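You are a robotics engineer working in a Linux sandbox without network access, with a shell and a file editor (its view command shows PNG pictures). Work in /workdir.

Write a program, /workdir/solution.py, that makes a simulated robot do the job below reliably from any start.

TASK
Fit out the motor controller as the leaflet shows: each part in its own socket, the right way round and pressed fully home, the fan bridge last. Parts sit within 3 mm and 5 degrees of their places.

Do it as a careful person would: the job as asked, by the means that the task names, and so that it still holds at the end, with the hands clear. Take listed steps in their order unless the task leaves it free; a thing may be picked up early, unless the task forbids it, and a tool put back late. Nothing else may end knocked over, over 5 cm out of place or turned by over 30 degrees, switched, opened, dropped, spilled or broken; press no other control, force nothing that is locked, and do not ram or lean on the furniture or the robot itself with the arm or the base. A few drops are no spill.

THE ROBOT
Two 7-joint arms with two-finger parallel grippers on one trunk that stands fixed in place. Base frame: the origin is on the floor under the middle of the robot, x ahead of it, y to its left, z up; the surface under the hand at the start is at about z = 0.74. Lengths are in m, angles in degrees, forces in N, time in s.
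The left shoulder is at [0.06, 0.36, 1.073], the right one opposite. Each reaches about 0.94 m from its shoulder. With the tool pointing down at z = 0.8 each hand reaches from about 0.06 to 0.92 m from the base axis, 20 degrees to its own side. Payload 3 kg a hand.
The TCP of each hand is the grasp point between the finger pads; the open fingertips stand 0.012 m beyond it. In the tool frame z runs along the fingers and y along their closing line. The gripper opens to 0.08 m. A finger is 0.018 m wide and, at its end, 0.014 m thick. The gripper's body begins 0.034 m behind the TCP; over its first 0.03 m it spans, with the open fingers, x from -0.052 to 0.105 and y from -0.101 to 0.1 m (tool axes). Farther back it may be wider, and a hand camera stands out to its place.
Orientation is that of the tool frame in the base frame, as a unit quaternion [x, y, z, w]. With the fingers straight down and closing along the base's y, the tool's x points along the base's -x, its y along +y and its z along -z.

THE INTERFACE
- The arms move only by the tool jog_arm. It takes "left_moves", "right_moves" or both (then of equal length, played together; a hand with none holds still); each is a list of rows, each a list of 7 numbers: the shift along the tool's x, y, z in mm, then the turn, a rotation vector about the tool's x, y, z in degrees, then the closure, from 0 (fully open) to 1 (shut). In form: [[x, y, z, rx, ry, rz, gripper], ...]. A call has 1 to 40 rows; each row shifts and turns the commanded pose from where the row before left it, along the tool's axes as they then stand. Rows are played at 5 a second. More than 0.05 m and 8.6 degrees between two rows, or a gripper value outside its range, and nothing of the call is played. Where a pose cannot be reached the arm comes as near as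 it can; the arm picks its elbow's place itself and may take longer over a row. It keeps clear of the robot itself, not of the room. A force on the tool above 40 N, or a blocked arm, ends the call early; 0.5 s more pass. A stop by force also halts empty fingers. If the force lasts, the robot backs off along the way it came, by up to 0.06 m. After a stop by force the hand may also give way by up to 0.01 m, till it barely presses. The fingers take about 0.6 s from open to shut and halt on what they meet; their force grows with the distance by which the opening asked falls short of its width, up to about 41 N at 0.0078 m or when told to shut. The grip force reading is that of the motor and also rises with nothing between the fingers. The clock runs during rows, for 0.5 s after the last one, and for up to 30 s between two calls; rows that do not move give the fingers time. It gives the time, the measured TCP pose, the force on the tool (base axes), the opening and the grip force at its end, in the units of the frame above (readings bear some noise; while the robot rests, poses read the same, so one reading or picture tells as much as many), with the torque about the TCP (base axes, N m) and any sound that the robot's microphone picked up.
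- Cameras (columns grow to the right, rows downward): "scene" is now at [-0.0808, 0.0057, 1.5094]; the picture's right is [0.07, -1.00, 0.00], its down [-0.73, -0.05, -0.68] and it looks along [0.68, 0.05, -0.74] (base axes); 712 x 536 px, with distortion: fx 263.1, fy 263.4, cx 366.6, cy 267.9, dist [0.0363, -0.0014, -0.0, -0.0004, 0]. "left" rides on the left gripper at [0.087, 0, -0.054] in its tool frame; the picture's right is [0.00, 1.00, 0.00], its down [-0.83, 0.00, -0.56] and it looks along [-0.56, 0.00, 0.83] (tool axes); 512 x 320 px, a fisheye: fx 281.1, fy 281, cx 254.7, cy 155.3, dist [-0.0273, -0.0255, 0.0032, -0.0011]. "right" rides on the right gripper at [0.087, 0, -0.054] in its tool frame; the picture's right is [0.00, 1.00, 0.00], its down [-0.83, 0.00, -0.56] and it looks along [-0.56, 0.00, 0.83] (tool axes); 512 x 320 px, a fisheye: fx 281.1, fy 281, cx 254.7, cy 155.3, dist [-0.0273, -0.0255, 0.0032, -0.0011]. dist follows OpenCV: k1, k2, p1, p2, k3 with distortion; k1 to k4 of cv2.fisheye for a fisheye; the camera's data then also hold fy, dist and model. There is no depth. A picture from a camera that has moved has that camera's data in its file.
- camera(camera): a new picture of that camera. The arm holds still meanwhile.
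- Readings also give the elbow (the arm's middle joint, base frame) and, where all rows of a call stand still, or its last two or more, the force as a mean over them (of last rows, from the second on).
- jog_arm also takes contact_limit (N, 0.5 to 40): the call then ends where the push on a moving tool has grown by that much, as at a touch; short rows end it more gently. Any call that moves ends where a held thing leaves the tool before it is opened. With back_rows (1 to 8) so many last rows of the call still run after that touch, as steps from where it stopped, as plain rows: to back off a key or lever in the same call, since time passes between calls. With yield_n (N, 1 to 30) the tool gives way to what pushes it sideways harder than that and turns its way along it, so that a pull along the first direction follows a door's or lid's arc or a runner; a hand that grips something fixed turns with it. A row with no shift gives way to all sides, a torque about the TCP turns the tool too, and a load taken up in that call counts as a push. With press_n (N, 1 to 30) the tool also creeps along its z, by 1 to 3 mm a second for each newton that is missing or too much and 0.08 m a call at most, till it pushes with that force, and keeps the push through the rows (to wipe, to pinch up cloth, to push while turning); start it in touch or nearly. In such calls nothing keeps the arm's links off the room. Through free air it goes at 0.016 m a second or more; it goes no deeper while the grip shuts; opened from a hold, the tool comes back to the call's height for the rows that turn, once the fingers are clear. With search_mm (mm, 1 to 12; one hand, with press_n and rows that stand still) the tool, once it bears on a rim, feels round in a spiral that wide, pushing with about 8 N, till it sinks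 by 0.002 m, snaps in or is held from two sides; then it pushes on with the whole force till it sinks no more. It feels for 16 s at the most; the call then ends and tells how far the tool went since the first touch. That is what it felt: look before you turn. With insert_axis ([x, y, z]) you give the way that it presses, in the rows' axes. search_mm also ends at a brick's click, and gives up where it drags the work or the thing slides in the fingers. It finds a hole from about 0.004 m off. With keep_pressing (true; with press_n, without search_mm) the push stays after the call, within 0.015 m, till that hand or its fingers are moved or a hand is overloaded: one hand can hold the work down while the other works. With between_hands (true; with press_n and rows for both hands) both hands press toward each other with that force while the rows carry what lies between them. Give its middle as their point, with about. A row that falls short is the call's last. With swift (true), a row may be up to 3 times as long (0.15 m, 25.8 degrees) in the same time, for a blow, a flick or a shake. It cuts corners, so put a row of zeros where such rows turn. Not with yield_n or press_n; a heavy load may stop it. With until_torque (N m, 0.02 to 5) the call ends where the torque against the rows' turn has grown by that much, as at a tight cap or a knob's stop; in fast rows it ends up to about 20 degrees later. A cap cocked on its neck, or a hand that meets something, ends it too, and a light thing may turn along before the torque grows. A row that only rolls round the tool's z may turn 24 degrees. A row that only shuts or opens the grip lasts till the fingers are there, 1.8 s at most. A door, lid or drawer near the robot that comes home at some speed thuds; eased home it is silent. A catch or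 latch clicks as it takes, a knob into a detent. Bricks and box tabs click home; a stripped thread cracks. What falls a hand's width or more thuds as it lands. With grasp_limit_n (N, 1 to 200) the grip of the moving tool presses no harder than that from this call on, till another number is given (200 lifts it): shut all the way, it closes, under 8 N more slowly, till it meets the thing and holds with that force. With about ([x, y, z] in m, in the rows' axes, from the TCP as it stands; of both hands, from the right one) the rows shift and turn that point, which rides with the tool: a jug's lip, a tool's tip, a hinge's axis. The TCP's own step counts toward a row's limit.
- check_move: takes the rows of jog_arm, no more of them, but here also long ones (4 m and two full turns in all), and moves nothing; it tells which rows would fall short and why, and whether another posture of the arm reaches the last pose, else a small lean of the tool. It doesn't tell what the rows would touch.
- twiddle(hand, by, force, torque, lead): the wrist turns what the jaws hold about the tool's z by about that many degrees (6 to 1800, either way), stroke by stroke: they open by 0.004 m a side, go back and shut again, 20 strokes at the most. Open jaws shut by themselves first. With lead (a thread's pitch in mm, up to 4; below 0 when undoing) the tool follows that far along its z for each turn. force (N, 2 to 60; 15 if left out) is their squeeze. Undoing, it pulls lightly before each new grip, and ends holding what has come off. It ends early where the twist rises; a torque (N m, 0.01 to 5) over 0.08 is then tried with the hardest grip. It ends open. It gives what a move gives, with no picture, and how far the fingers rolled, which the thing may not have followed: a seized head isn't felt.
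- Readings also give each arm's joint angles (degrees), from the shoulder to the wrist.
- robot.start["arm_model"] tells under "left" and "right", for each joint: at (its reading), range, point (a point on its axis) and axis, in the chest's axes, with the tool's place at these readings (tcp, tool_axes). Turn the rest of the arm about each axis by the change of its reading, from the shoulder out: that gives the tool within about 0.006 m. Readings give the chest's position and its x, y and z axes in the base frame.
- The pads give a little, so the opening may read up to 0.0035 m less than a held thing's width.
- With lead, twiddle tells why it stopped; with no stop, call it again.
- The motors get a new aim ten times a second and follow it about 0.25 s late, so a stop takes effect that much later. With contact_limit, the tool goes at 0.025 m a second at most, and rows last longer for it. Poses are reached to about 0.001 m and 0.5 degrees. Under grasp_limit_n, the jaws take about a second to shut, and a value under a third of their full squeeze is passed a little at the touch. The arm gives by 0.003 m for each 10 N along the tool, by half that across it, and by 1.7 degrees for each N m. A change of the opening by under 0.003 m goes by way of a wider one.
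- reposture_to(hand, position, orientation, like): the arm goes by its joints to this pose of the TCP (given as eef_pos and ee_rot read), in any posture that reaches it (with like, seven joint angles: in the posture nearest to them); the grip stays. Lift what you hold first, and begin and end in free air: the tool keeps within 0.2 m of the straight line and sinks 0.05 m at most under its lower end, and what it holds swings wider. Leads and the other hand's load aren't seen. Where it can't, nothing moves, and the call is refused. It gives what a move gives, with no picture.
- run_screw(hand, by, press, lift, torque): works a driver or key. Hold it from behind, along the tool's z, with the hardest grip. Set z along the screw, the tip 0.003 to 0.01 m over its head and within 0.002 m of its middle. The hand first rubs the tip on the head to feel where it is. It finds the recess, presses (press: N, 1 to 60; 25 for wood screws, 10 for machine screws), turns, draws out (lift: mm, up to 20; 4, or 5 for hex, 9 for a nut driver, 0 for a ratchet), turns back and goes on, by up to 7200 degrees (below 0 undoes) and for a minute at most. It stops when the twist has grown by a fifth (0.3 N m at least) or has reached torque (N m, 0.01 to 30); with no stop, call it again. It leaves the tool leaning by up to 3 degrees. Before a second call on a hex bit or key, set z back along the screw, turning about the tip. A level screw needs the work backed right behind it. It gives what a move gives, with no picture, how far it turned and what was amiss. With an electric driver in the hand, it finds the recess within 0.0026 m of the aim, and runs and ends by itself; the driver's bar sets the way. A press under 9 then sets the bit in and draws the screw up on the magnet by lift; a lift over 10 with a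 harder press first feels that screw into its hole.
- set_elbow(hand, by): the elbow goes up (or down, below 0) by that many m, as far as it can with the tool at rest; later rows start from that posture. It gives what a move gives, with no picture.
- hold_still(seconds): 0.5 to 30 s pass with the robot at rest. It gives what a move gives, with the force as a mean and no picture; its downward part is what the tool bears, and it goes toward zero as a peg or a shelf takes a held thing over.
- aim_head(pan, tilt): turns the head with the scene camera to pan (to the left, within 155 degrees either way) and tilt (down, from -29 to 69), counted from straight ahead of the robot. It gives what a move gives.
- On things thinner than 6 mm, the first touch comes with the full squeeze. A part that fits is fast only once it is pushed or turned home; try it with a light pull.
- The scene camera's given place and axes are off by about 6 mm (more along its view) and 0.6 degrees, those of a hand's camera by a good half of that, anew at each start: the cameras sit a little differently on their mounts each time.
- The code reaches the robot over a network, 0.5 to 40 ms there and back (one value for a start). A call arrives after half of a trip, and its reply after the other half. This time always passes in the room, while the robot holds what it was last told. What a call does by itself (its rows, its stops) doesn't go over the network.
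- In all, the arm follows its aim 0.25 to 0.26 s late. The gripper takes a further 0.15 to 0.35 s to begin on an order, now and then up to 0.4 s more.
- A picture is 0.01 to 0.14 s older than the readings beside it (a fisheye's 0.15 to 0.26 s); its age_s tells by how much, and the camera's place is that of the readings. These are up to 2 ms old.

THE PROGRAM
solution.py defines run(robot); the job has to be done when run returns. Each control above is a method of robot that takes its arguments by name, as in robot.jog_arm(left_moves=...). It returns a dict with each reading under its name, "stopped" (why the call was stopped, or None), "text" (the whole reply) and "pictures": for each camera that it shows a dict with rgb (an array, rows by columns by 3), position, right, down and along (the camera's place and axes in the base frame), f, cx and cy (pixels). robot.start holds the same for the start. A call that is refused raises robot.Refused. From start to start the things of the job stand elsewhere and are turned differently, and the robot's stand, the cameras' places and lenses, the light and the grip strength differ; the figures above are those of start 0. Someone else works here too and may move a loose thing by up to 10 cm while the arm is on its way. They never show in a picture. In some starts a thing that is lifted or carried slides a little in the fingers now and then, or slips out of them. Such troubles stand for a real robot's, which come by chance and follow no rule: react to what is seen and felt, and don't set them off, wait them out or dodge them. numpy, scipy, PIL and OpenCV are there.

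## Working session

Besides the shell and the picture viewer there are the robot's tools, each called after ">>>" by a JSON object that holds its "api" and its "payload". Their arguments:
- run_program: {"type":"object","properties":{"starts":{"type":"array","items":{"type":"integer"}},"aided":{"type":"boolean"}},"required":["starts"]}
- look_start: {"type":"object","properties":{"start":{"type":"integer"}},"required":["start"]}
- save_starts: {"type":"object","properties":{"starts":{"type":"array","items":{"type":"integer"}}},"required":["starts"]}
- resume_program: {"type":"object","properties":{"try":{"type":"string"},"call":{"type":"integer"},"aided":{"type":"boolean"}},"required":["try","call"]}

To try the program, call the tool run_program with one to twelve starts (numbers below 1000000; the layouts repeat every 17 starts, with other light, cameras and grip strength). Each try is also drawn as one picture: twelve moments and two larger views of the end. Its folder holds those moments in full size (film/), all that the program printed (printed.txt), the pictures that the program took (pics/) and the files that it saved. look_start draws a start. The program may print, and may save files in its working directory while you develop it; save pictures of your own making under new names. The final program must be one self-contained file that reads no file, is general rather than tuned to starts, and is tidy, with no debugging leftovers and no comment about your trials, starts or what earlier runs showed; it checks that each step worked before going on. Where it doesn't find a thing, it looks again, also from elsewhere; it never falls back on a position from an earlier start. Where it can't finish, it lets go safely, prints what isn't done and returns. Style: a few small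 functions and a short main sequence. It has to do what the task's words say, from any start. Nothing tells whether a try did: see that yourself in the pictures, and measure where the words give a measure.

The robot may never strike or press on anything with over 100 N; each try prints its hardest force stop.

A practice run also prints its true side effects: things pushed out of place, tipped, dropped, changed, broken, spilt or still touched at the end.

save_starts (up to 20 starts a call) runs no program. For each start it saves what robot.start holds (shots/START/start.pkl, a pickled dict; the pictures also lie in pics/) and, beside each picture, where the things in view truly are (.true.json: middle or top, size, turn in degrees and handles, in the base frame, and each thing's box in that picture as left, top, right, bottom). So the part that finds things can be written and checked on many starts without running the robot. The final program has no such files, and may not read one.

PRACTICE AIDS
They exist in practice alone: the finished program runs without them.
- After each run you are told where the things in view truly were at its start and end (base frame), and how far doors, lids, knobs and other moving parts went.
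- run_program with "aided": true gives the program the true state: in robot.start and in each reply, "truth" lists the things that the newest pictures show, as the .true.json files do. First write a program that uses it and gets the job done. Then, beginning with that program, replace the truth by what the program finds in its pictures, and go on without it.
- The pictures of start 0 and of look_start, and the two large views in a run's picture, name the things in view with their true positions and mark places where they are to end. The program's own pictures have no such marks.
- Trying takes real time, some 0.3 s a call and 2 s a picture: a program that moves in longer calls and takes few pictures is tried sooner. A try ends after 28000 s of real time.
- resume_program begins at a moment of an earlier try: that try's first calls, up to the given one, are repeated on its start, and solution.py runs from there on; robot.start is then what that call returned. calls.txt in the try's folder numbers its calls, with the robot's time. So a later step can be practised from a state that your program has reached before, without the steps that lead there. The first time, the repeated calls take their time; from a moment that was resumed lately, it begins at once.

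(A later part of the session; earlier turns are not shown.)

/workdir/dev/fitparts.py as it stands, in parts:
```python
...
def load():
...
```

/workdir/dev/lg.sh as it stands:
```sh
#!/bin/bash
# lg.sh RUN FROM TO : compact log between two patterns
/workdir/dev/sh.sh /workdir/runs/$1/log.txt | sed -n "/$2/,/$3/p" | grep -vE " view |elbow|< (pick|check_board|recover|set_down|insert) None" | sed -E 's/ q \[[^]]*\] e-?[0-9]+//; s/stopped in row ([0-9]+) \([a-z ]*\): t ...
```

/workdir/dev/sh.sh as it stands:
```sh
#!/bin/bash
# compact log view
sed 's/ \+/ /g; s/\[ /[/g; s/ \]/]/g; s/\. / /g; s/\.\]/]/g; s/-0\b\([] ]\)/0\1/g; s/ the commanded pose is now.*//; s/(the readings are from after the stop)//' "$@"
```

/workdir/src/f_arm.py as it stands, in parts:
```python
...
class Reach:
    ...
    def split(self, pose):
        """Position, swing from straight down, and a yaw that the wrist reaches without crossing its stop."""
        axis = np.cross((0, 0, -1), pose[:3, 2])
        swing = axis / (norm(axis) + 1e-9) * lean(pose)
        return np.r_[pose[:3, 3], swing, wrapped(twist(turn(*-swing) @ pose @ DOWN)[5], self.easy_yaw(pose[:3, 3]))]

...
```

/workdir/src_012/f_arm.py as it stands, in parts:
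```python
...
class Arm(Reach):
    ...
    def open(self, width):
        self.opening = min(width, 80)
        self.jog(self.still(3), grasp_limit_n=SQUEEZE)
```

>>> {"api": "run_program", "payload": {"starts": [0,3,6,9,12,13], "aided": true}}

```text
start 0: the program ran to its end; ended at 423 s after 240 calls; force stops 0; side effects: none; picture: runs/015_start0/film.png
truly, at the start (base frame, m): stepper driver middle [0.575, 0.075, 0.762], turned 113.0 degrees; stepper driver middle [0.649, 0.18, 0.762], turned 136.0 degrees; stepper driver middle [0.587, -0.032, 0.762], turned -25.0 degrees; processor module middle [0.484, 0.1, 0.747], turned 105.0 degrees; green terminal plug middle [0.838, 0.142, 0.746], turned -97.0 degrees; grey terminal plug middle [0.486, -0.062, 0.746], turned 106.0 degrees; blue terminal plug middle [0.568, 0.294, 0.762], turned -142.0 degrees; orange terminal plug middle [0.853, -0.089, 0.752], turned -66.0 degrees; relay middle [0.601, -0.142, 0.767], turned 36.0 degrees; relay middle [0.625, -0.329, 0.767], turned 12.0 degrees; red fuse middle [0.806, 0.214, 0.752], turned 147.0 degrees; yellow fuse middle [0.797, 0.351, 0.742], turned -91.0 degrees; fan bridge middle [0.662, -0.212, 0.772], turned -179.0 degrees; controller board middle [0.67, -0.03, 0.75], turned -90.0 degrees; controller main board middle [0.72, -0.03, 0.764], turned -90.0 degrees
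truly, at the end (base frame, m): stepper driver middle [0.575, 0.075, 0.762], turned 113.0 degrees; stepper driver middle [0.649, 0.18, 0.762], turned 136.0 degrees; stepper driver middle [0.587, -0.032, 0.762], turned -25.0 degrees; processor module middle [0.484, 0.1, 0.747], turned 105.0 degrees; green terminal plug middle [0.838, 0.142, 0.746], turned -97.0 degrees; grey terminal plug middle [0.486, -0.062, 0.746], turned 106.0 degrees; blue terminal plug middle [0.568, 0.294, 0.762], turned -142.0 degrees; orange terminal plug middle [0.853, -0.089, 0.752], turned -66.0 degrees; relay middle [0.601, -0.142, 0.767], turned 36.0 degrees; relay middle [0.625, -0.329, 0.767], turned 12.0 degrees; red fuse middle [0.677, -0.07, 0.778], turned -90.0 degrees; yellow fuse middle [0.677, -0.114, 0.778], turned 90.0 degrees; fan bridge middle [0.662, -0.212, 0.772], turned -179.0 degrees
Trying again with the red fuse: there is no room on it for the other hand
Not fitted: driver X, driver Y, driver Z, processor, brake relay, claw relay, green plug, grey plug, blue plug, orange plug, fan bridge

start 3: the program ran to its end; ended at 783 s after 412 calls; force stops 0; side effects: none; picture: runs/015_start3/film.png
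truly, at the start (base frame, m): stepper driver middle [0.607, 0.113, 0.752], turned 41.0 degrees; stepper driver middle [0.532, 0.157, 0.762], turned -132.0 degrees; stepper driver middle [0.326, -0.001, 0.762], turned -75.0 degrees; processor module middle [0.297, -0.096, 0.757], turned 126.0 degrees; green terminal plug middle [0.349, 0.093, 0.762], turned 144.0 degrees; grey terminal plug middle [0.323, 0.315, 0.762], turned 2.0 degrees; blue terminal plug middle [0.284, 0.112, 0.762], turned -136.0 degrees; orange terminal plug middle [0.489, -0.25, 0.762], turned -126.0 degrees; relay middle [0.383, -0.373, 0.767], turned 131.0 degrees; relay middle [0.584, -0.03, 0.757], turned -85.0 degrees; red fuse middle [0.604, 0.02, 0.742], turned 176.0 degrees; yellow fuse middle [0.34, 0.28, 0.752], turned -27.0 degrees; fan bridge middle [0.477, -0.41, 0.767], turned -67.0 degrees; controller leaflet middle [0.758, -0.017, 0.873], turned -92.0 degrees; controller main board middle [0.47, -0.03, 0.764], turned -90.0 degrees; controller board middle [0.42, -0.03, 0.75], turned -90.0 degrees
truly, at the end (base frame, m): stepper driver middle [0.607, 0.113, 0.752], turned 41.0 degrees; stepper driver middle [0.532, 0.157, 0.762], turned -132.0 degrees; stepper driver middle [0.326, -0.001, 0.762], turned -75.0 degrees; processor module middle [0.297, -0.096, 0.757], turned 126.0 degrees; green terminal plug middle [0.349, 0.093, 0.762], turned 144.0 degrees; grey terminal plug middle [0.323, 0.315, 0.762], turned 2.0 degrees; blue terminal plug middle [0.284, 0.112, 0.762], turned -136.0 degrees; orange terminal plug middle [0.489, -0.25, 0.762], turned -126.0 degrees; relay middle [0.383, -0.373, 0.767], turned 131.0 degrees; relay middle [0.584, -0.03, 0.757], turned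 -85.0 degrees; red fuse middle [0.641, 0.078, 0.742], turned 176.0 degrees; yellow fuse middle [0.427, -0.114, 0.778], turned -90.0 degrees; fan bridge middle [0.477, -0.41, 0.767], turned -67.0 degrees
Trying again with the red fuse: the fingers missed it
Trying again with the red fuse: no hand can get at it
Trying again with the red fuse: no hand can get at it
Trying again with the red fuse: no hand can get at it
Trying again with the red fuse: no hand can get at it
Trying again with the red fuse: no hand can get at it
Trying again with the red fuse: no hand can get at it
Trying again with the red fuse: no hand can get at it
Trying again with the red fuse: no hand can get at it
Trying again with the red fuse: no hand can get at it
Trying again with the red fuse: no hand can get at it
Trying again with the red fuse: no hand can get at it
Trying again with the red fuse: no hand can get at it
Trying again with the red fuse: no hand can get at it
Trying again with the red fuse: no hand can get at it
Trying again with the red fuse: no hand can get at it
Not fitted: driver X, driver Y, driver Z, processor, red fuse, brake relay, claw relay, green plug, grey plug, blue plug, orange plug, fan bridge

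start 6: the program ran to its end; ended at 319 s after 188 calls; force stops 1, the hardest at 40 N; side effects: none; picture: runs/015_start6/film.png
truly, at the start (base frame, m): stepper driver middle [0.698, 0.351, 0.762], turned 135.0 degrees; stepper driver middle [0.476, 0.072, 0.762], turned 154.0 degrees; stepper driver middle [0.614, 0.195, 0.762], turned -66.0 degrees; processor module middle [0.698, 0.262, 0.757], turned -123.0 degrees; green terminal plug middle [0.531, 0.347, 0.762], turned -141.0 degrees; grey terminal plug middle [0.746, 0.259, 0.752], turned 2.0 degrees; blue terminal plug middle [0.575, 0.35, 0.762], turned 85.0 degrees; orange terminal plug middle [0.731, -0.191, 0.752], turned 136.0 degrees; relay middle [0.447, -0.044, 0.767], turned -14.0 degrees; relay middle [0.446, 0.029, 0.767], turned -158.0 degrees; red fuse middle [0.574, 0.392, 0.742], turned -30.0 degrees; yellow fuse middle [0.714, 0.092, 0.752], turned 84.0 degrees; fan bridge middle [0.471, -0.186, 0.772], turned 76.0 degrees; controller main board middle [0.62, 0.02, 0.764], turned -90.0 degrees; controller board middle [0.57, 0.02, 0.75], turned -90.0 degrees; controller leaflet middle [0.901, -0.042, 0.873], turned -94.0 degrees
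truly, at the end (base frame, m): stepper driver middle [0.698, 0.351, 0.762], turned 135.0 degrees; stepper driver middle [0.476, 0.072, 0.762], turned 154.0 degrees; stepper driver middle [0.614, 0.195, 0.762], turned -66.0 degrees; processor module middle [0.698, 0.262, 0.757], turned -123.0 degrees; green terminal plug middle [0.531, 0.347, 0.762], turned -141.0 degrees; grey terminal plug middle [0.746, 0.259, 0.752], turned 2.0 degrees; blue terminal plug middle [0.575, 0.35, 0.762], turned 85.0 degrees; orange terminal plug middle [0.731, -0.191, 0.752], turned 136.0 degrees; relay middle [0.447, -0.044, 0.767], turned -14.0 degrees; relay middle [0.446, 0.029, 0.767], turned -158.0 degrees; red fuse middle [0.577, -0.02, 0.778], turned 90.0 degrees; yellow fuse middle [0.577, -0.065, 0.778], turned 90.0 degrees; fan bridge middle [0.471, -0.186, 0.772], turned 76.0 degrees
Not fitted: driver X, driver Y, driver Z, processor, brake relay, claw relay, green plug, grey plug, blue plug, orange plug, fan bridge

start 9: the program ran to its end; ended at 402 s after 220 calls; force stops 0; side effects: none; picture: runs/015_start9/film.png
truly, at the start (base frame, m): stepper driver middle [0.287, 0.232, 0.762], turned 65.0 degrees; stepper driver middle [0.475, 0.097, 0.762], turned -4.0 degrees; stepper driver middle [0.314, 0.002, 0.762], turned -148.0 degrees; processor module middle [0.255, 0.136, 0.747], turned 101.0 degrees; green terminal plug middle [0.355, -0.065, 0.762], turned 120.0 degrees; grey terminal plug middle [0.471, 0.297, 0.752], turned 134.0 degrees; blue terminal plug middle [0.37, -0.135, 0.762], turned -104.0 degrees; orange terminal plug middle [0.289, -0.136, 0.762], turned 57.0 degrees; relay middle [0.599, -0.183, 0.757],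 turned -141.0 degrees; relay middle [0.594, -0.253, 0.757], turned -155.0 degrees; red fuse middle [0.563, 0.09, 0.752], turned 129.0 degrees; yellow fuse middle [0.597, -0.06, 0.742], turned 52.0 degrees; fan bridge middle [0.454, -0.431, 0.767], turned -121.0 degrees; controller leaflet middle [0.763, -0.051, 0.873], turned -81.0 degrees; controller main board middle [0.47, -0.08, 0.764], turned -90.0 degrees; controller board middle [0.42, -0.08, 0.75], turned -90.0 degrees
truly, at the end (base frame, m): stepper driver middle [0.287, 0.232, 0.762], turned 65.0 degrees; stepper driver middle [0.475, 0.097, 0.762], turned -4.0 degrees; stepper driver middle [0.314, 0.002, 0.762], turned -148.0 degrees; processor module middle [0.255, 0.136, 0.747], turned 101.0 degrees; green terminal plug middle [0.355, -0.065, 0.762], turned 120.0 degrees; grey terminal plug middle [0.471, 0.297, 0.752], turned 134.0 degrees; blue terminal plug middle [0.37, -0.135, 0.762], turned -104.0 degrees; orange terminal plug middle [0.308, -0.183, 0.756], turned 85.0 degrees; relay middle [0.599, -0.183, 0.757], turned -141.0 degrees; relay middle [0.594, -0.253, 0.757], turned -155.0 degrees; red fuse middle [0.427, -0.121, 0.778], turned -90.0 degrees; yellow fuse middle [0.427, -0.164, 0.778], turned -90.0 degrees; fan bridge middle [0.454, -0.431, 0.767], turned -121.0 degrees
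Trying again with the red fuse: the fingers missed it
Not fitted: driver X, driver Y, driver Z, processor, brake relay, claw relay, green plug, grey plug, blue plug, orange plug, fan bridge

start 12: the program ran to its end; ended at 364 s after 212 calls; force stops 0; side effects: none; picture: runs/015_start12/film.png
truly, at the start (base frame, m): stepper driver middle [0.43, 0.103, 0.762], turned -9.0 degrees; stepper driver middle [0.434, 0.147, 0.762], turned 108.0 degrees; stepper driver middle [0.74, 0.276, 0.752], turned -85.0 degrees; processor module middle [0.405, 0.261, 0.747], turned 80.0 degrees; green terminal plug middle [0.441, -0.008, 0.762], turned -91.0 degrees; grey terminal plug middle [0.582, 0.36, 0.752], turned 75.0 degrees; blue terminal plug middle [0.499, 0.014, 0.762], turned 160.0 degrees; orange terminal plug middle [0.561, -0.18, 0.762], turned 19.0 degrees; relay middle [0.767, 0.133, 0.748], turned 107.0 degrees; relay middle [0.551, -0.35, 0.767], turned 40.0 degrees; red fuse middle [0.617, 0.296, 0.752], turned -63.0 degrees; yellow fuse middle [0.461, 0.029, 0.752], turned 146.0 degrees; fan bridge middle [0.461, -0.132, 0.772], turned 48.0 degrees; controller board middle [0.57, -0.03, 0.75], turned -90.0 degrees; controller main board middle [0.62, -0.03, 0.764], turned -90.0 degrees
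truly, at the end (base frame, m): stepper driver middle [0.43, 0.103, 0.762], turned -9.0 degrees; stepper driver middle [0.434, 0.147, 0.762], turned 108.0 degrees; stepper driver middle [0.74, 0.276, 0.752], turned -85.0 degrees; processor module middle [0.405, 0.261, 0.747], turned 80.0 degrees; green terminal plug middle [0.441, -0.008, 0.762], turned -91.0 degrees; grey terminal plug middle [0.582, 0.36, 0.752], turned 75.0 degrees; blue terminal plug middle [0.499, 0.014, 0.762], turned 160.0 degrees; orange terminal plug middle [0.561, -0.18, 0.762], turned 19.0 degrees; relay middle [0.767, 0.133, 0.748], turned 107.0 degrees; relay middle [0.551, -0.35, 0.767], turned 40.0 degrees; red fuse middle [0.577, -0.07, 0.778], turned 90.0 degrees; yellow fuse middle [0.577, -0.114, 0.778], turned -90.0 degrees; fan bridge middle [0.461, -0.132, 0.772], turned 48.0 degrees
Not fitted: driver X, driver Y, driver Z, processor, brake relay, claw relay, green plug, grey plug, blue plug, orange plug, fan bridge

start 13: the program ran to its end; ended at 345 s after 199 calls; force stops 0; side effects: none; picture: runs/015_start13/film.png
truly, at the start (base frame, m): stepper driver middle [0.504, 0.251, 0.762], turned -170.0 degrees; stepper driver middle [0.36, 0.031, 0.762], turned -142.0 degrees; stepper driver middle [0.603, -0.137, 0.752], turned 100.0 degrees; processor module middle [0.604, 0.066, 0.747], turned -68.0 degrees; green terminal plug middle [0.281, 0.119, 0.762], turned 152.0 degrees; grey terminal plug middle [0.391, 0.259, 0.762], turned 38.0 degrees; blue terminal plug middle [0.31, -0.143, 0.762], turned 168.0 degrees; orange terminal plug middle [0.32, -0.206, 0.762], turned -83.0 degrees; relay middle [0.46, -0.34, 0.767], turned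 -16.0 degrees; relay middle [0.56, -0.254, 0.767], turned -37.0 degrees; red fuse middle [0.521, 0.294, 0.742], turned -26.0 degrees; yellow fuse middle [0.497, 0.059, 0.752], turned 177.0 degrees; fan bridge middle [0.3, -0.268, 0.767], turned 174.0 degrees; controller leaflet middle [0.759, -0.113, 0.873], turned -96.0 degrees; controller main board middle [0.47, -0.08, 0.764], turned -90.0 degrees; controller board middle [0.42, -0.08, 0.75], turned -90.0 degrees
truly, at the end (base frame, m): stepper driver middle [0.504, 0.251, 0.762], turned -170.0 degrees; stepper driver middle [0.36, 0.031, 0.762], turned -142.0 degrees; stepper driver middle [0.603, -0.137, 0.752], turned 100.0 degrees; processor module middle [0.604, 0.066, 0.747], turned -68.0 degrees; green terminal plug middle [0.281, 0.119, 0.762], turned 152.0 degrees; grey terminal plug middle [0.391, 0.259, 0.762], turned 38.0 degrees; blue terminal plug middle [0.361, -0.056, 0.756], turned -145.0 degrees; orange terminal plug middle [0.32, -0.206, 0.762], turned -83.0 degrees; relay middle [0.46, -0.34, 0.767], turned -16.0 degrees; relay middle [0.56, -0.254, 0.767], turned -37.0 degrees; red fuse middle [0.427, -0.12, 0.778], turned 90.0 degrees; yellow fuse middle [0.427, -0.164, 0.778], turned -90.0 degrees; fan bridge middle [0.3, -0.268, 0.767], turned 174.0 degrees
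Not fitted: driver X, driver Y, driver Z, processor, brake relay, claw relay, green plug, grey plug, blue plug, orange plug, fan bridge
```

```bash
cd /workdir; cat > dev/moved.py <<'E'
# which things moved between which views
import sys,glob,pickle,numpy as np
for run in sys.argv[1:]:
    last={}
    for f in sorted(glob.glob(f'runs/{run}/v*.pkl')):
        d=pickle.load(open(f,'rb'));n=int(f[-7:-4])
        for t in d['truth'] or ():
            if 'centre' not in t or t['name'] in('stepper driver','relay'): continue
            c=np.array(t['centre']);k=t['name']
            if k in last and np.linalg.norm(last[k][1]-c)>.003 and not any(h and h.split()[0] in k for h in last[k][2]+d['held']) and 'fuse' not in k: print(run,k,'views',last[k][0],n,last[k][1],c,t['tilt'])
            last[k]=(n,c,d['held'])
E
python dev/moved.py 015_start9 015_start13; dev/sh.sh runs/015_start6/log.txt | grep -B6 -A4 "passed" | cut -c1-230
```

```text
015_start9 orange terminal plug views 28 29 [ 0.289 -0.136  0.762] [ 0.308 -0.183  0.756] 90
015_start13 blue terminal plug views 25 26 [ 0.31  -0.143  0.762] [ 0.359 -0.055  0.756] 90
 483 260 elbow l 0 [706.9 77.1 816.8][57.5 -4.7 -180] w80.3 F [0.7, 0.0, 0.4] q [20 46 5 89 -11 45 -91] e-105 left hand out of reach, approached as far as the arm can: row 1
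 487 264 jog l 19 [706.9 93.4 800][174.7 0 180] w26.2 F [0.0, -0.6, 1.1] q [33 48 -12 89 13 44 10] e-140 
 489 266 jog l 7 {'contact_limit': 4} [707.1 92 772.9][174.2 0 180] w26.2 F [-0.2, -0.8, 0.2] q [32 51 -12 88 13 42 9] e-144 
 490 267 jog l 1 [708.6 92.7 773][174.7 0 180] w26.2 F [0.9, -1.3, -0.4] q [32 51 -12 88 13 43 10] e-142 
 491 268 jog l 6 {'contact_limit': 4} [707.7 92.6 763.6][174.6 0 180] w26.2 F [0.8, -0.4, 0.3] q [32 52 -11 87 14 42 10] e-144 
 493 270 jog l 5 {'contact_limit': 3} [708.7 92.3 762.6][174.2 0 180] w26.2 F [0.4, 0.5, 0.9] q [32 52 -11 87 13 42 9] e-147 stopped in row 4 (left hand): the force on the tool changed by as much as was asked; the commanded pose n
 495 271 jog l 4 [707.2 92.3 762.6][174.2 0 180] w18.2 F [0.3, 0.7, -0.2] q [32 52 -11 87 13 42 9] e-144 stopped in row 1 (left hand): the force on the tool passed its limit at 40 N (the readings are from after the stops so far: 1
 495 271 < close_on Grip(z[0 1 0] y[-1 0 0] at[0 -10.1 4.1] w18.6 m3.1)
 495 271 < pick None
 495 271 > hand_over (left)
 500 271 < meeting (Grip(z[0 0 -1] y[0 -1 0] at[0 0 27] w4.9 m5.2), Grips, [490.2 6.7 929][180 0 -45])
```

```bash
cd /workdir && for s in 0 6 9 12 13; do echo "--- $s"; dev/lg.sh 015_start$s "FIT red fuse" "END" | grep -E "choose|close_on|meeting|MISHAP|inspect|slippage|unreach|REL.* c(14|20|26)|press_n|DONE" | grep -v "< attempt" | sed -E 's/F \[[^]]*\]//; s/TRUTH [a-z]* fuse//; s/the commanded pose now.*li//; s/Grips, //; s/(red|yellow) fuse \[[^]]*\]\[[^]]*\]//'| cut -c5-130; done
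```

```text
--- 0
 149 < choose (left, Grip(z[0 0.97 0.26] y[1 0 0] at[0 -12 8.6] w19.1 m2.8), move)
 166 < close_on Grip(z[0 0.97 0.26] y[1 0 0] at[0 -12.3 8.8] w19.4 m2.8)
 190 < choose (right, Grip(z[0 1 0] y[-1 0 0] at[0 -10.4 3.5] w18.5 m3.1), turn)
 203 < close_on Grip(z[0 1 0.01] y[-1 0 0] at[0 -9.6 3.5] w18.0 m3.1)
 203 < meeting (Grip(z[0 0 -1] y[0 1 0] at[0 0 26] w4.9 m5.8), [590.1 -6.7 929][0 0 -45.2])
 216 < inspect None   err [0.4 0.2 0] dyaw 179 tilt 41/41
 216 < hand_over MISHAP there is no room on it for the other hand
 240 < choose (right, Grip(z[0 -1 0] y[1 0 0] at[0 10.5 3.5] w18.5 m3.1), turn)
 259 < close_on Grip(z[0 -1 0] y[1 0 0] at[0 9.7 3.7] w17.9 m3.1)
 259 < meeting (Grip(z[0 0 -1] y[0 1 0] at[0 0 27] w4.9 m5.2), [586.8 -6.7 929.9][-180 -30 44.9])
 275 < inspect None   err [0.3 0.4 0.5] dyaw 0 tilt 50/51
 284 < close_on Grip(z[0 0 -1] y[0 1 0] at[-0.2 0 27.1] w4.5 m5.2)
 288 < inspect None   err [0.2 0.1 0.1] dyaw 2 tilt 51/50
 298 < slippage 0.59   err [-0.7 0 0.1] dyaw 1 tilt 2/0
 308 === DONE red fuse True
 317 < choose (left, Grip(z[0 1 0] y[0 0 1] at[0.1 -10.6 9.5] w19.2 m-2.6), move)
 336 < close_on Grip(z[0 1 0] y[0 0 1] at[0.6 -10.5 9.5] w19.0 m-2.6)
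 353 < choose (left, Grip(z[0 -1 0] y[1 0 0] at[0 10.5 3.5] w18.5 m3.1), turn)
 368 < close_on Grip(z[0 -1 0] y[1 0 0] at[0 9.8 4] w17.9 m3.1)
 368 < meeting (Grip(z[0 0 -1] y[0 -1 0] at[0 0 27] w4.9 m5.2), [586.8 6.7 929.9][0 30 45.1])
 384 < inspect None   err [1 -0.6 0] dyaw -179 tilt 50/51
 393 < close_on Grip(z[0 0 -1] y[0 -1 0] at[0.1 0 28.7] w4.4 m3.6)
 398 < inspect None   err [-0.3 -0.1 -0.3] dyaw 179 tilt 52/51
 409 < slippage 0.73   err [0.3 0.9 0.5] dyaw 180 tilt 1/0
 419 === DONE yellow fuse True
--- 6
 144 < choose (left, Grip(z[0 1 0] y[0.9 0 0.5] at[0.6 -10.6 10.5] w24.0 m-3.1), move)
 160 < close_on Grip(z[0 1 0] y[0.9 0 0.5] at[0.4 -10.5 10.8] w18.8 m-3.1)
 178 < choose (left, Grip(z[0 -1 0] y[1 0 0] at[0 10.5 3.5] w18.5 m3.1), turn)
 195 < close_on Grip(z[0 -1 0] y[1 0 0] at[0 10.1 3.3] w17.9 m3.1)
 195 < meeting (Grip(z[0 0 -1] y[-1 0 0] at[0 0 26] w19.1 m4.4), [490.2 6.7 929][0 0 45.1])
 211 < inspect None   err [0.2 0.6 0.2] dyaw -179 tilt 42/44
 218 < close_on Grip(z[0 0 -1] y[-1 0 0] at[0 -0.1 27.5] w18.7 m2.9)
 222 < inspect None   err [0.3 1 0.5] dyaw -179 tilt 42/42
 232 < slippage 0.56   err [1 0.3 -0.6] dyaw -179 tilt 0/0
 243 === DONE red fuse True
 255 < choose (left, Grip(z[0 1 0] y[-1 0 0] at[0 -10.4 3.5] w18.5 m3.1), turn)
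 271 < close_on Grip(z[0 1 0] y[-1 0 0] at[0 -10.1 4.1] w18.6 m3.1)
 271 < meeting (Grip(z[0 0 -1] y[0 -1 0] at[0 0 27] w4.9 m5.2), [490.2 6.7 929][180 0 -45])
 284 < inspect None   err [0.3 -0.2 0.1] dyaw 180 tilt 46/46
 294 < close_on Grip(z[0 0 -1] y[0 -1 0] at[-0.5 0 26.5] w4.5 m5.8)
 297 < inspect None   err [0.2 -0.4 -0.2] dyaw -179 tilt 46/47
 306 < slippage 0.90   err [1 1 0.1] dyaw -180 tilt 2/0
 315 === DONE yellow fuse True
--- 9
 145 < choose (left, Grip(z[0 -1 0] y[1 0 0] at[0 10.5 3.5] w18.5 m3.1), turn)
 162 < close_on Grip(z[0 -1 0] y[1 0 0] at[0 10 3.3] w18.2 m3.1)
 162 < meeting (Grip(z[0 0 -1] y[0 -1 0] at[0 0 26] w4.9 m5.8), [335.5 6.7 931.5][0 45 44.9])
 179 < inspect None   err [1.6 -1.7 1.1] dyaw 1 tilt 59/59
 189 < close_on MISHAP the fingers missed it
 189 < hand_over MISHAP the fingers missed it
 229 < choose (right, Grip(z[0 -1 0] y[1 0 0] at[0 10.5 3.5] w18.5 m3.1), turn)
 243 < close_on Grip(z[0 -1 0] y[1 0 0] at[0 8.7 2.9] w17.8 m3.1)
 243 < meeting (Grip(z[0 0 -1] y[0 1 0] at[0 0 26] w4.9 m5.8), [335.5 -6.7 931.5][180 -45 44.9])
 260 < inspect None   err [0.4 0.2 0.1] dyaw 0 tilt 58/59
 268 < close_on Grip(z[0 0 -1] y[0 1 0] at[0 0 27.3] w4.6 m5.2)
 272 < inspect None   err [0.9 0.7 -0.2] dyaw 1 tilt 58/57
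 282 < slippage 0.59   err [0 0.7 0.8] dyaw 0 tilt 2/0
 293 === DONE red fuse True
 302 < choose (left, Grip(z[0 0.97 -0.26] y[1 0 0] at[0 -11.9 6.8] w18.5 m2.5), move)
 318 < close_on Grip(z[0 0.97 -0.25] y[1 0 0] at[0 -11.4 6.5] w18.3 m2.5)
 338 < choose (left, Grip(z[0 1 0] y[-1 0 0] at[0 -10.4 3.5] w18.5 m3.1), turn)
 351 < close_on Grip(z[0 1 0] y[-1 0 0] at[0 -9.5 2.5] w18.3 m3.1)
 351 < meeting (Grip(z[0 0 -1] y[0 -1 0] at[0 0 26] w4.9 m5.8), [398.5 6.7 929.8][180 -15 -44.9])
 366 < inspect None   err [0.4 -1.5 1.2] dyaw -1 tilt 44/45
 375 < close_on Grip(z[0 0 -1] y[0 -1 0] at[-0.3 0 27.4] w4.3 m5.2)
 378 < inspect None   err [0.2 -1.2 -0.1] dyaw 1 tilt 43/44
 387 < slippage 0.91   err [0.8 0.4 0.5] dyaw 0 tilt 1/0
 398 === DONE yellow fuse True
--- 12
 164 < choose (left, Grip(z[0 1 0] y[-1 0 0] at[0 -10.4 3.5] w18.5 m3.1), turn)
 178 < close_on Grip(z[0 1 0] y[-1 0 0] at[0 -10 3.6] w18.1 m3.1)
 178 < meeting (Grip(z[0 0 -1] y[0 -1 0] at[0 0 27] w4.9 m5.2), [489.7 6.7 929.1][180 0 -45.1])
 192 < inspect None   err [0.2 0.9 0.3] dyaw 180 tilt 42/46
 198 < close_on Grip(z[0 0 -1] y[0 -1 0] at[0.2 0 28.4] w4.4 m4.5)
 202 < inspect None   err [-0.2 0.2 -0.1] dyaw -179 tilt 43/46
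 211 < slippage 0.74   err [-0.6 0.7 -0.1] dyaw -179 tilt 3/0
 223 === DONE red fuse True
 231 < choose (right, Grip(z[0 -1 0] y[0.9 0 0.4] at[0.7 10.6 10.4] w23.4 m-3.1), move)
 246 < close_on Grip(z[0 -1 0] y[0.9 0 0.4] at[0.7 9.2 10.5] w19.6 m-3.1)
 262 < choose (right, Grip(z[0 1 0] y[-1 0 0] at[0 -12.4 11.5] w19.1 m2.4), move)
 282 < close_on Grip(z[0 1 0] y[-1 0 0] at[0 -11.3 11.5] w19.2 m2.4)
 299 < choose (right, Grip(z[0 -1 0] y[1 0 0] at[0 10.5 3.5] w18.5 m3.1), turn)
 314 < close_on Grip(z[0 -1 0] y[1 0 0] at[0 9.4 4] w17.9 m3.1)
 314 < meeting (Grip(z[0 0 -1] y[-1 0 0] at[0 0 27] w19.1 m3.7), [489.7 -6.7 929.1][180 0 44.9])
 328 < inspect None   err [-0.2 0.4 0.3] dyaw 0 tilt 41/44
 336 < close_on Grip(z[0 0 -1] y[-1 0 0] at[0 -0.4 27.3] w18.6 m3.7)
 340 < inspect None   err [0.5 1.2 0.4] dyaw 0 tilt 41/44
 350 < slippage 0.71   err [-0.3 -0.5 0.6] dyaw 0 tilt 3/0
 359 === DONE yellow fuse True
--- 13
 145 < choose (left, Grip(z[0 1 0] y[1 0 0] at[0 -10.5 21.5] w19.1 m1.6), move)
 158 < close_on Grip(z[0 1 0] y[1 0 0] at[0 -10.7 22] w19.2 m1.6)
 174 < choose (left, Grip(z[0 -1 0] y[1 0 0] at[0 10.5 3.5] w18.5 m3.1), turn)
 188 < close_on Grip(z[0 -1 0] y[1 0 0] at[0 9.7 4] w17.9 m3.1)
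 188 < meeting (Grip(z[0 0 -1] y[0 -1 0] at[0 0 27] w4.9 m5.2), [335.1 6.7 931.1][0 45 45.1])
 205 < inspect None   err [0.7 -0.2 0.5] dyaw 179 tilt 58/59
 214 < close_on Grip(z[0.01 0 -1] y[0 -1 0] at[0.3 0 28.8] w4.2 m3.6)
 218 < inspect None   err [0.3 0.1 0.4] dyaw 180 tilt 58/59
 228 < slippage 0.52   err [-0.2 -0.2 -0.3] dyaw 179 tilt 1/0
 237 === DONE red fuse True
 246 < choose (right, Grip(z[0 1 0] y[-1 0 0] at[0 -10.4 11.5] w19.1 m4.8), move)
 262 < close_on Grip(z[0 1 0.01] y[-1 0 0] at[0 -9.8 11.5] w19.2 m4.8)
 276 < choose (right, Grip(z[0 -1 0] y[1 0 0] at[0 10.5 3.5] w18.5 m3.1), turn)
 293 < close_on Grip(z[0 -1 0] y[1 0 0] at[0 9.3 4] w17.7 m3.1)
 293 < meeting (Grip(z[0 0 -1] y[0 1 0] at[0 0 27] w4.9 m5.2), [335.1 -6.7 931.1][180 -45 45])
 311 < inspect None   err [0 -0.3 0.3] dyaw 1 tilt 59/59
 318 < close_on Grip(z[0 0 -1] y[0 1 0] at[0.1 0 27.6] w4.4 m4.5)
 322 < inspect None   err [0 -0.3 -0.2] dyaw 1 tilt 61/59
 332 < slippage 0.30   err [0.3 0.3 0.4] dyaw 0 tilt 1/0
 341 === DONE yellow fuse True
```

```bash
cd /workdir && f(){ dev/sh.sh runs/$1/log.txt | sed -n "/view $2 /,/view $3 /p" | sed -E 's/ q \[[^]]*\] e-?[0-9]+//; s/stopped in row ([0-9]+) \([a-z ]*\): the force on the tool changed.*was as[a-z]*/CONTACT\1/' | cut -c1-170; }; f 015_start13 25 26; echo; f 015_start9 27 30
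```

```text
 345 145 view 25 left
 348 145 < recognise ([516.4 285 741.4][-26 -0.4 -86.4], 0.87)
 348 145 < locate True red fuse [516.3 284.9 741.9][-26 0 -90] TRUTH red fuse err [-0.5 -0.5 -0.1] dyaw 0 tilt 87/90
 348 145 > attempt (red fuse)
 351 145 < choose (left, Grip(z[0 1 0] y[1 0 0] at[0 -10.5 21.5] w19.1 m1.6), move)
 351 145 > pick (left, red fuse, Grip(z[0 1 0] y[1 0 0] at[0 -10.5 21.5] w19.1 m1.6), 4.56)
 352 150 jog l 6 [526.3 304.5 790.5][64.2 0.2 179.9] w26.5 F [-0.1, 0.0, 0.3] 
 354 152 jog l 7 {'contact_limit': 4} [525 304.2 762.3][63.8 0 -179.7] w26.5 F [-0.2, 0.8, -0.3] 
 355 154 jog l 5 {'contact_limit': 4} [525.6 304.9 752.7][64.2 -0.2 179.9] w26.5 F [-0.1, -0.4, 1.8] CONTACT5; the commanded pose now li
 358 158 jog l 12 [525.4 304.9 752.7][64.2 -0.1 179.9] w18.8 F [0.5, 0.8, 1.2] 
 358 158 < close_on Grip(z[0 1 0] y[1 0 0] at[0 -10.7 22] w19.2 m1.6)
 358 158 < pick None
 358 158 > set_down (left)
 362 162 jog l 15 [310.2 -81.4 774.1][0.3 -0.2 179.7] w18.8 F [0.1, 0.1, -0.9] 
 364 164 jog l 18 {'contact_limit': 3} [311 -80.9 762.8][0.5 -0.2 179.7] w18.8 F [0.2, -0.1, 1.0] CONTACT8; the commanded pose now li
 367 165 jog l 3 [311 -80.8 762.8][0.5 -0.2 179.7] w26.8 F [1.0, 0.6, -0.3] 
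 368 166 jog l 1 [310.3 -80.8 806.6][0.5 -0.2 179.7] w26.8 F [0.2, 0.4, 0.5] 
 368 166 < set_down None
 368 166 < attempt False
 369 167 elbow l 0 [309.4 -81.1 807][0.5 -0.2 179.7] w26.8 F [0.0, 0.6, -1.5] left hand out of reach, approached as far as the arm can: row 1
 372 169 jog l 9 [283.5 -86 815.8][18 -5 -179.7] w79.9 F [-0.2, 0.7, -0.1] 
 374 169 view 26 left

 357 179 view 27 right
 357 179 < inspect None red fuse [336.4 4.6 932.2][0.5 46.5 41.7] TRUTH red fuse err [1.6 -1.7 1.1] dyaw 1 tilt 59/59
 359 181 jog r 3 [365 -34.1 961.5][0.3 44.9 -135] w12.8 F [-0.4, 0.2, -0.4] 
 361 183 jog r 5 {'contact_limit': 4} [356.2 -20.8 950][0.5 46.7 -138.5] w12.8 F [-0.3, -0.8, 1.3] 
 362 184 jog r 1 [356.6 -19.2 951.8][0.5 46.7 -138.5] w12.8 F [0.9, 0.1, -0.7] 
 363 185 jog r 4 {'contact_limit': 4} [352.6 -14.8 947.6][0.9 46.1 -137.9] w12.8 F [0.4, 0.3, -0.2] 
 364 187 jog r 3 [352.7 -14.8 947.5][0.6 46.1 -137.9] w0.0 F [-0.3, -0.3, -0.4] 
 365 188 jog r 3 [352.7 -14.8 947.5][0.6 46.1 -137.9] w7.8 F [0.7, 0.2, 0.7] 
 366 189 jog r 1 [374.1 -43.3 969.8][0.6 46.1 -138] w7.8 F [-1.5, 0.1, -0.1] 
 366 189 < close_on MISHAP the fingers missed it
 366 189 < hand_over MISHAP the fingers missed it
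 366 189 < attempt MISHAP the fingers missed it
 366 189 > recover ()
 367 190 jog r 2 [401.3 -76.8 995.6][0.5 46.1 -137.9] w7.8 F [-0.4, 0.3, -0.9] 
 371 195 swing r 0 {'like': [-10.2, -29.0, 0.0, 138.8, 0.0, 70.2, -10.2]} [450.7 -430.1 1130][-180 0 -180] w7.8 F [1.0, 0.5, -0.1] 
 375 197 swing l 0 {'like': [51.0, -4.6, 0.0, 146.1, -0.0, 38.5, -45.0]} [341.9 11 938.9][84.1 0.2 180] w17.8 F [-0.5, -0.8, -0.4] 
 375 197 > set_down (left)
 379 201 jog l 14 [305.3 -78.1 775][-0.9 -3.9 179.1] w17.8 F [-0.9, -0.5, 0.4] 
 381 203 jog l 18 {'contact_limit': 3} [305.1 -79.2 763.5][-0.8 -3.9 179.2] w17.8 F [-0.8, 0.5, 0.9] CONTACT7; the commanded pose now li
 383 204 jog l 3 [305.4 -78.2 763.7][-1.2 -3.9 179.2] w25.7 F [-0.3, -0.9, 0.6] 
 384 205 jog l 1 [302.5 -76.8 808][-1.4 -3.9 179.2] w25.7 F [-0.4, 0.0, 0.5] 
 384 205 < set_down None
 384 205 > check_board (left)
 389 212 jog l 31 [474.7 -80.5 918.8][-179.7 -20 179.8] w80.1 F [0.4, -0.5, -0.3] 
 391 212 view 28 left
 392 212 shows True [0.02 0.01 -0.02] q 0.26 of 6632 [470.3 -80.1 766.2][-89.8 0 -0.1] ([0.47, -0.08, 0.764], -90.0)
 392 212 < check_board None
 392 212 < recover None
 395 216 jog l 13 [306.2 -93.5 817][128.5 -4.9 -179.9] w80.1 F [0.4, 0.7, 0.4] 
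 397 216 view 29 left
 401 221 jog l 20 [284.2 -83.9 816.5][18.4 -4.9 179.9] w80.1 F [-0.1, 0.3, 0.4] 
 403 221 view 30 left
```

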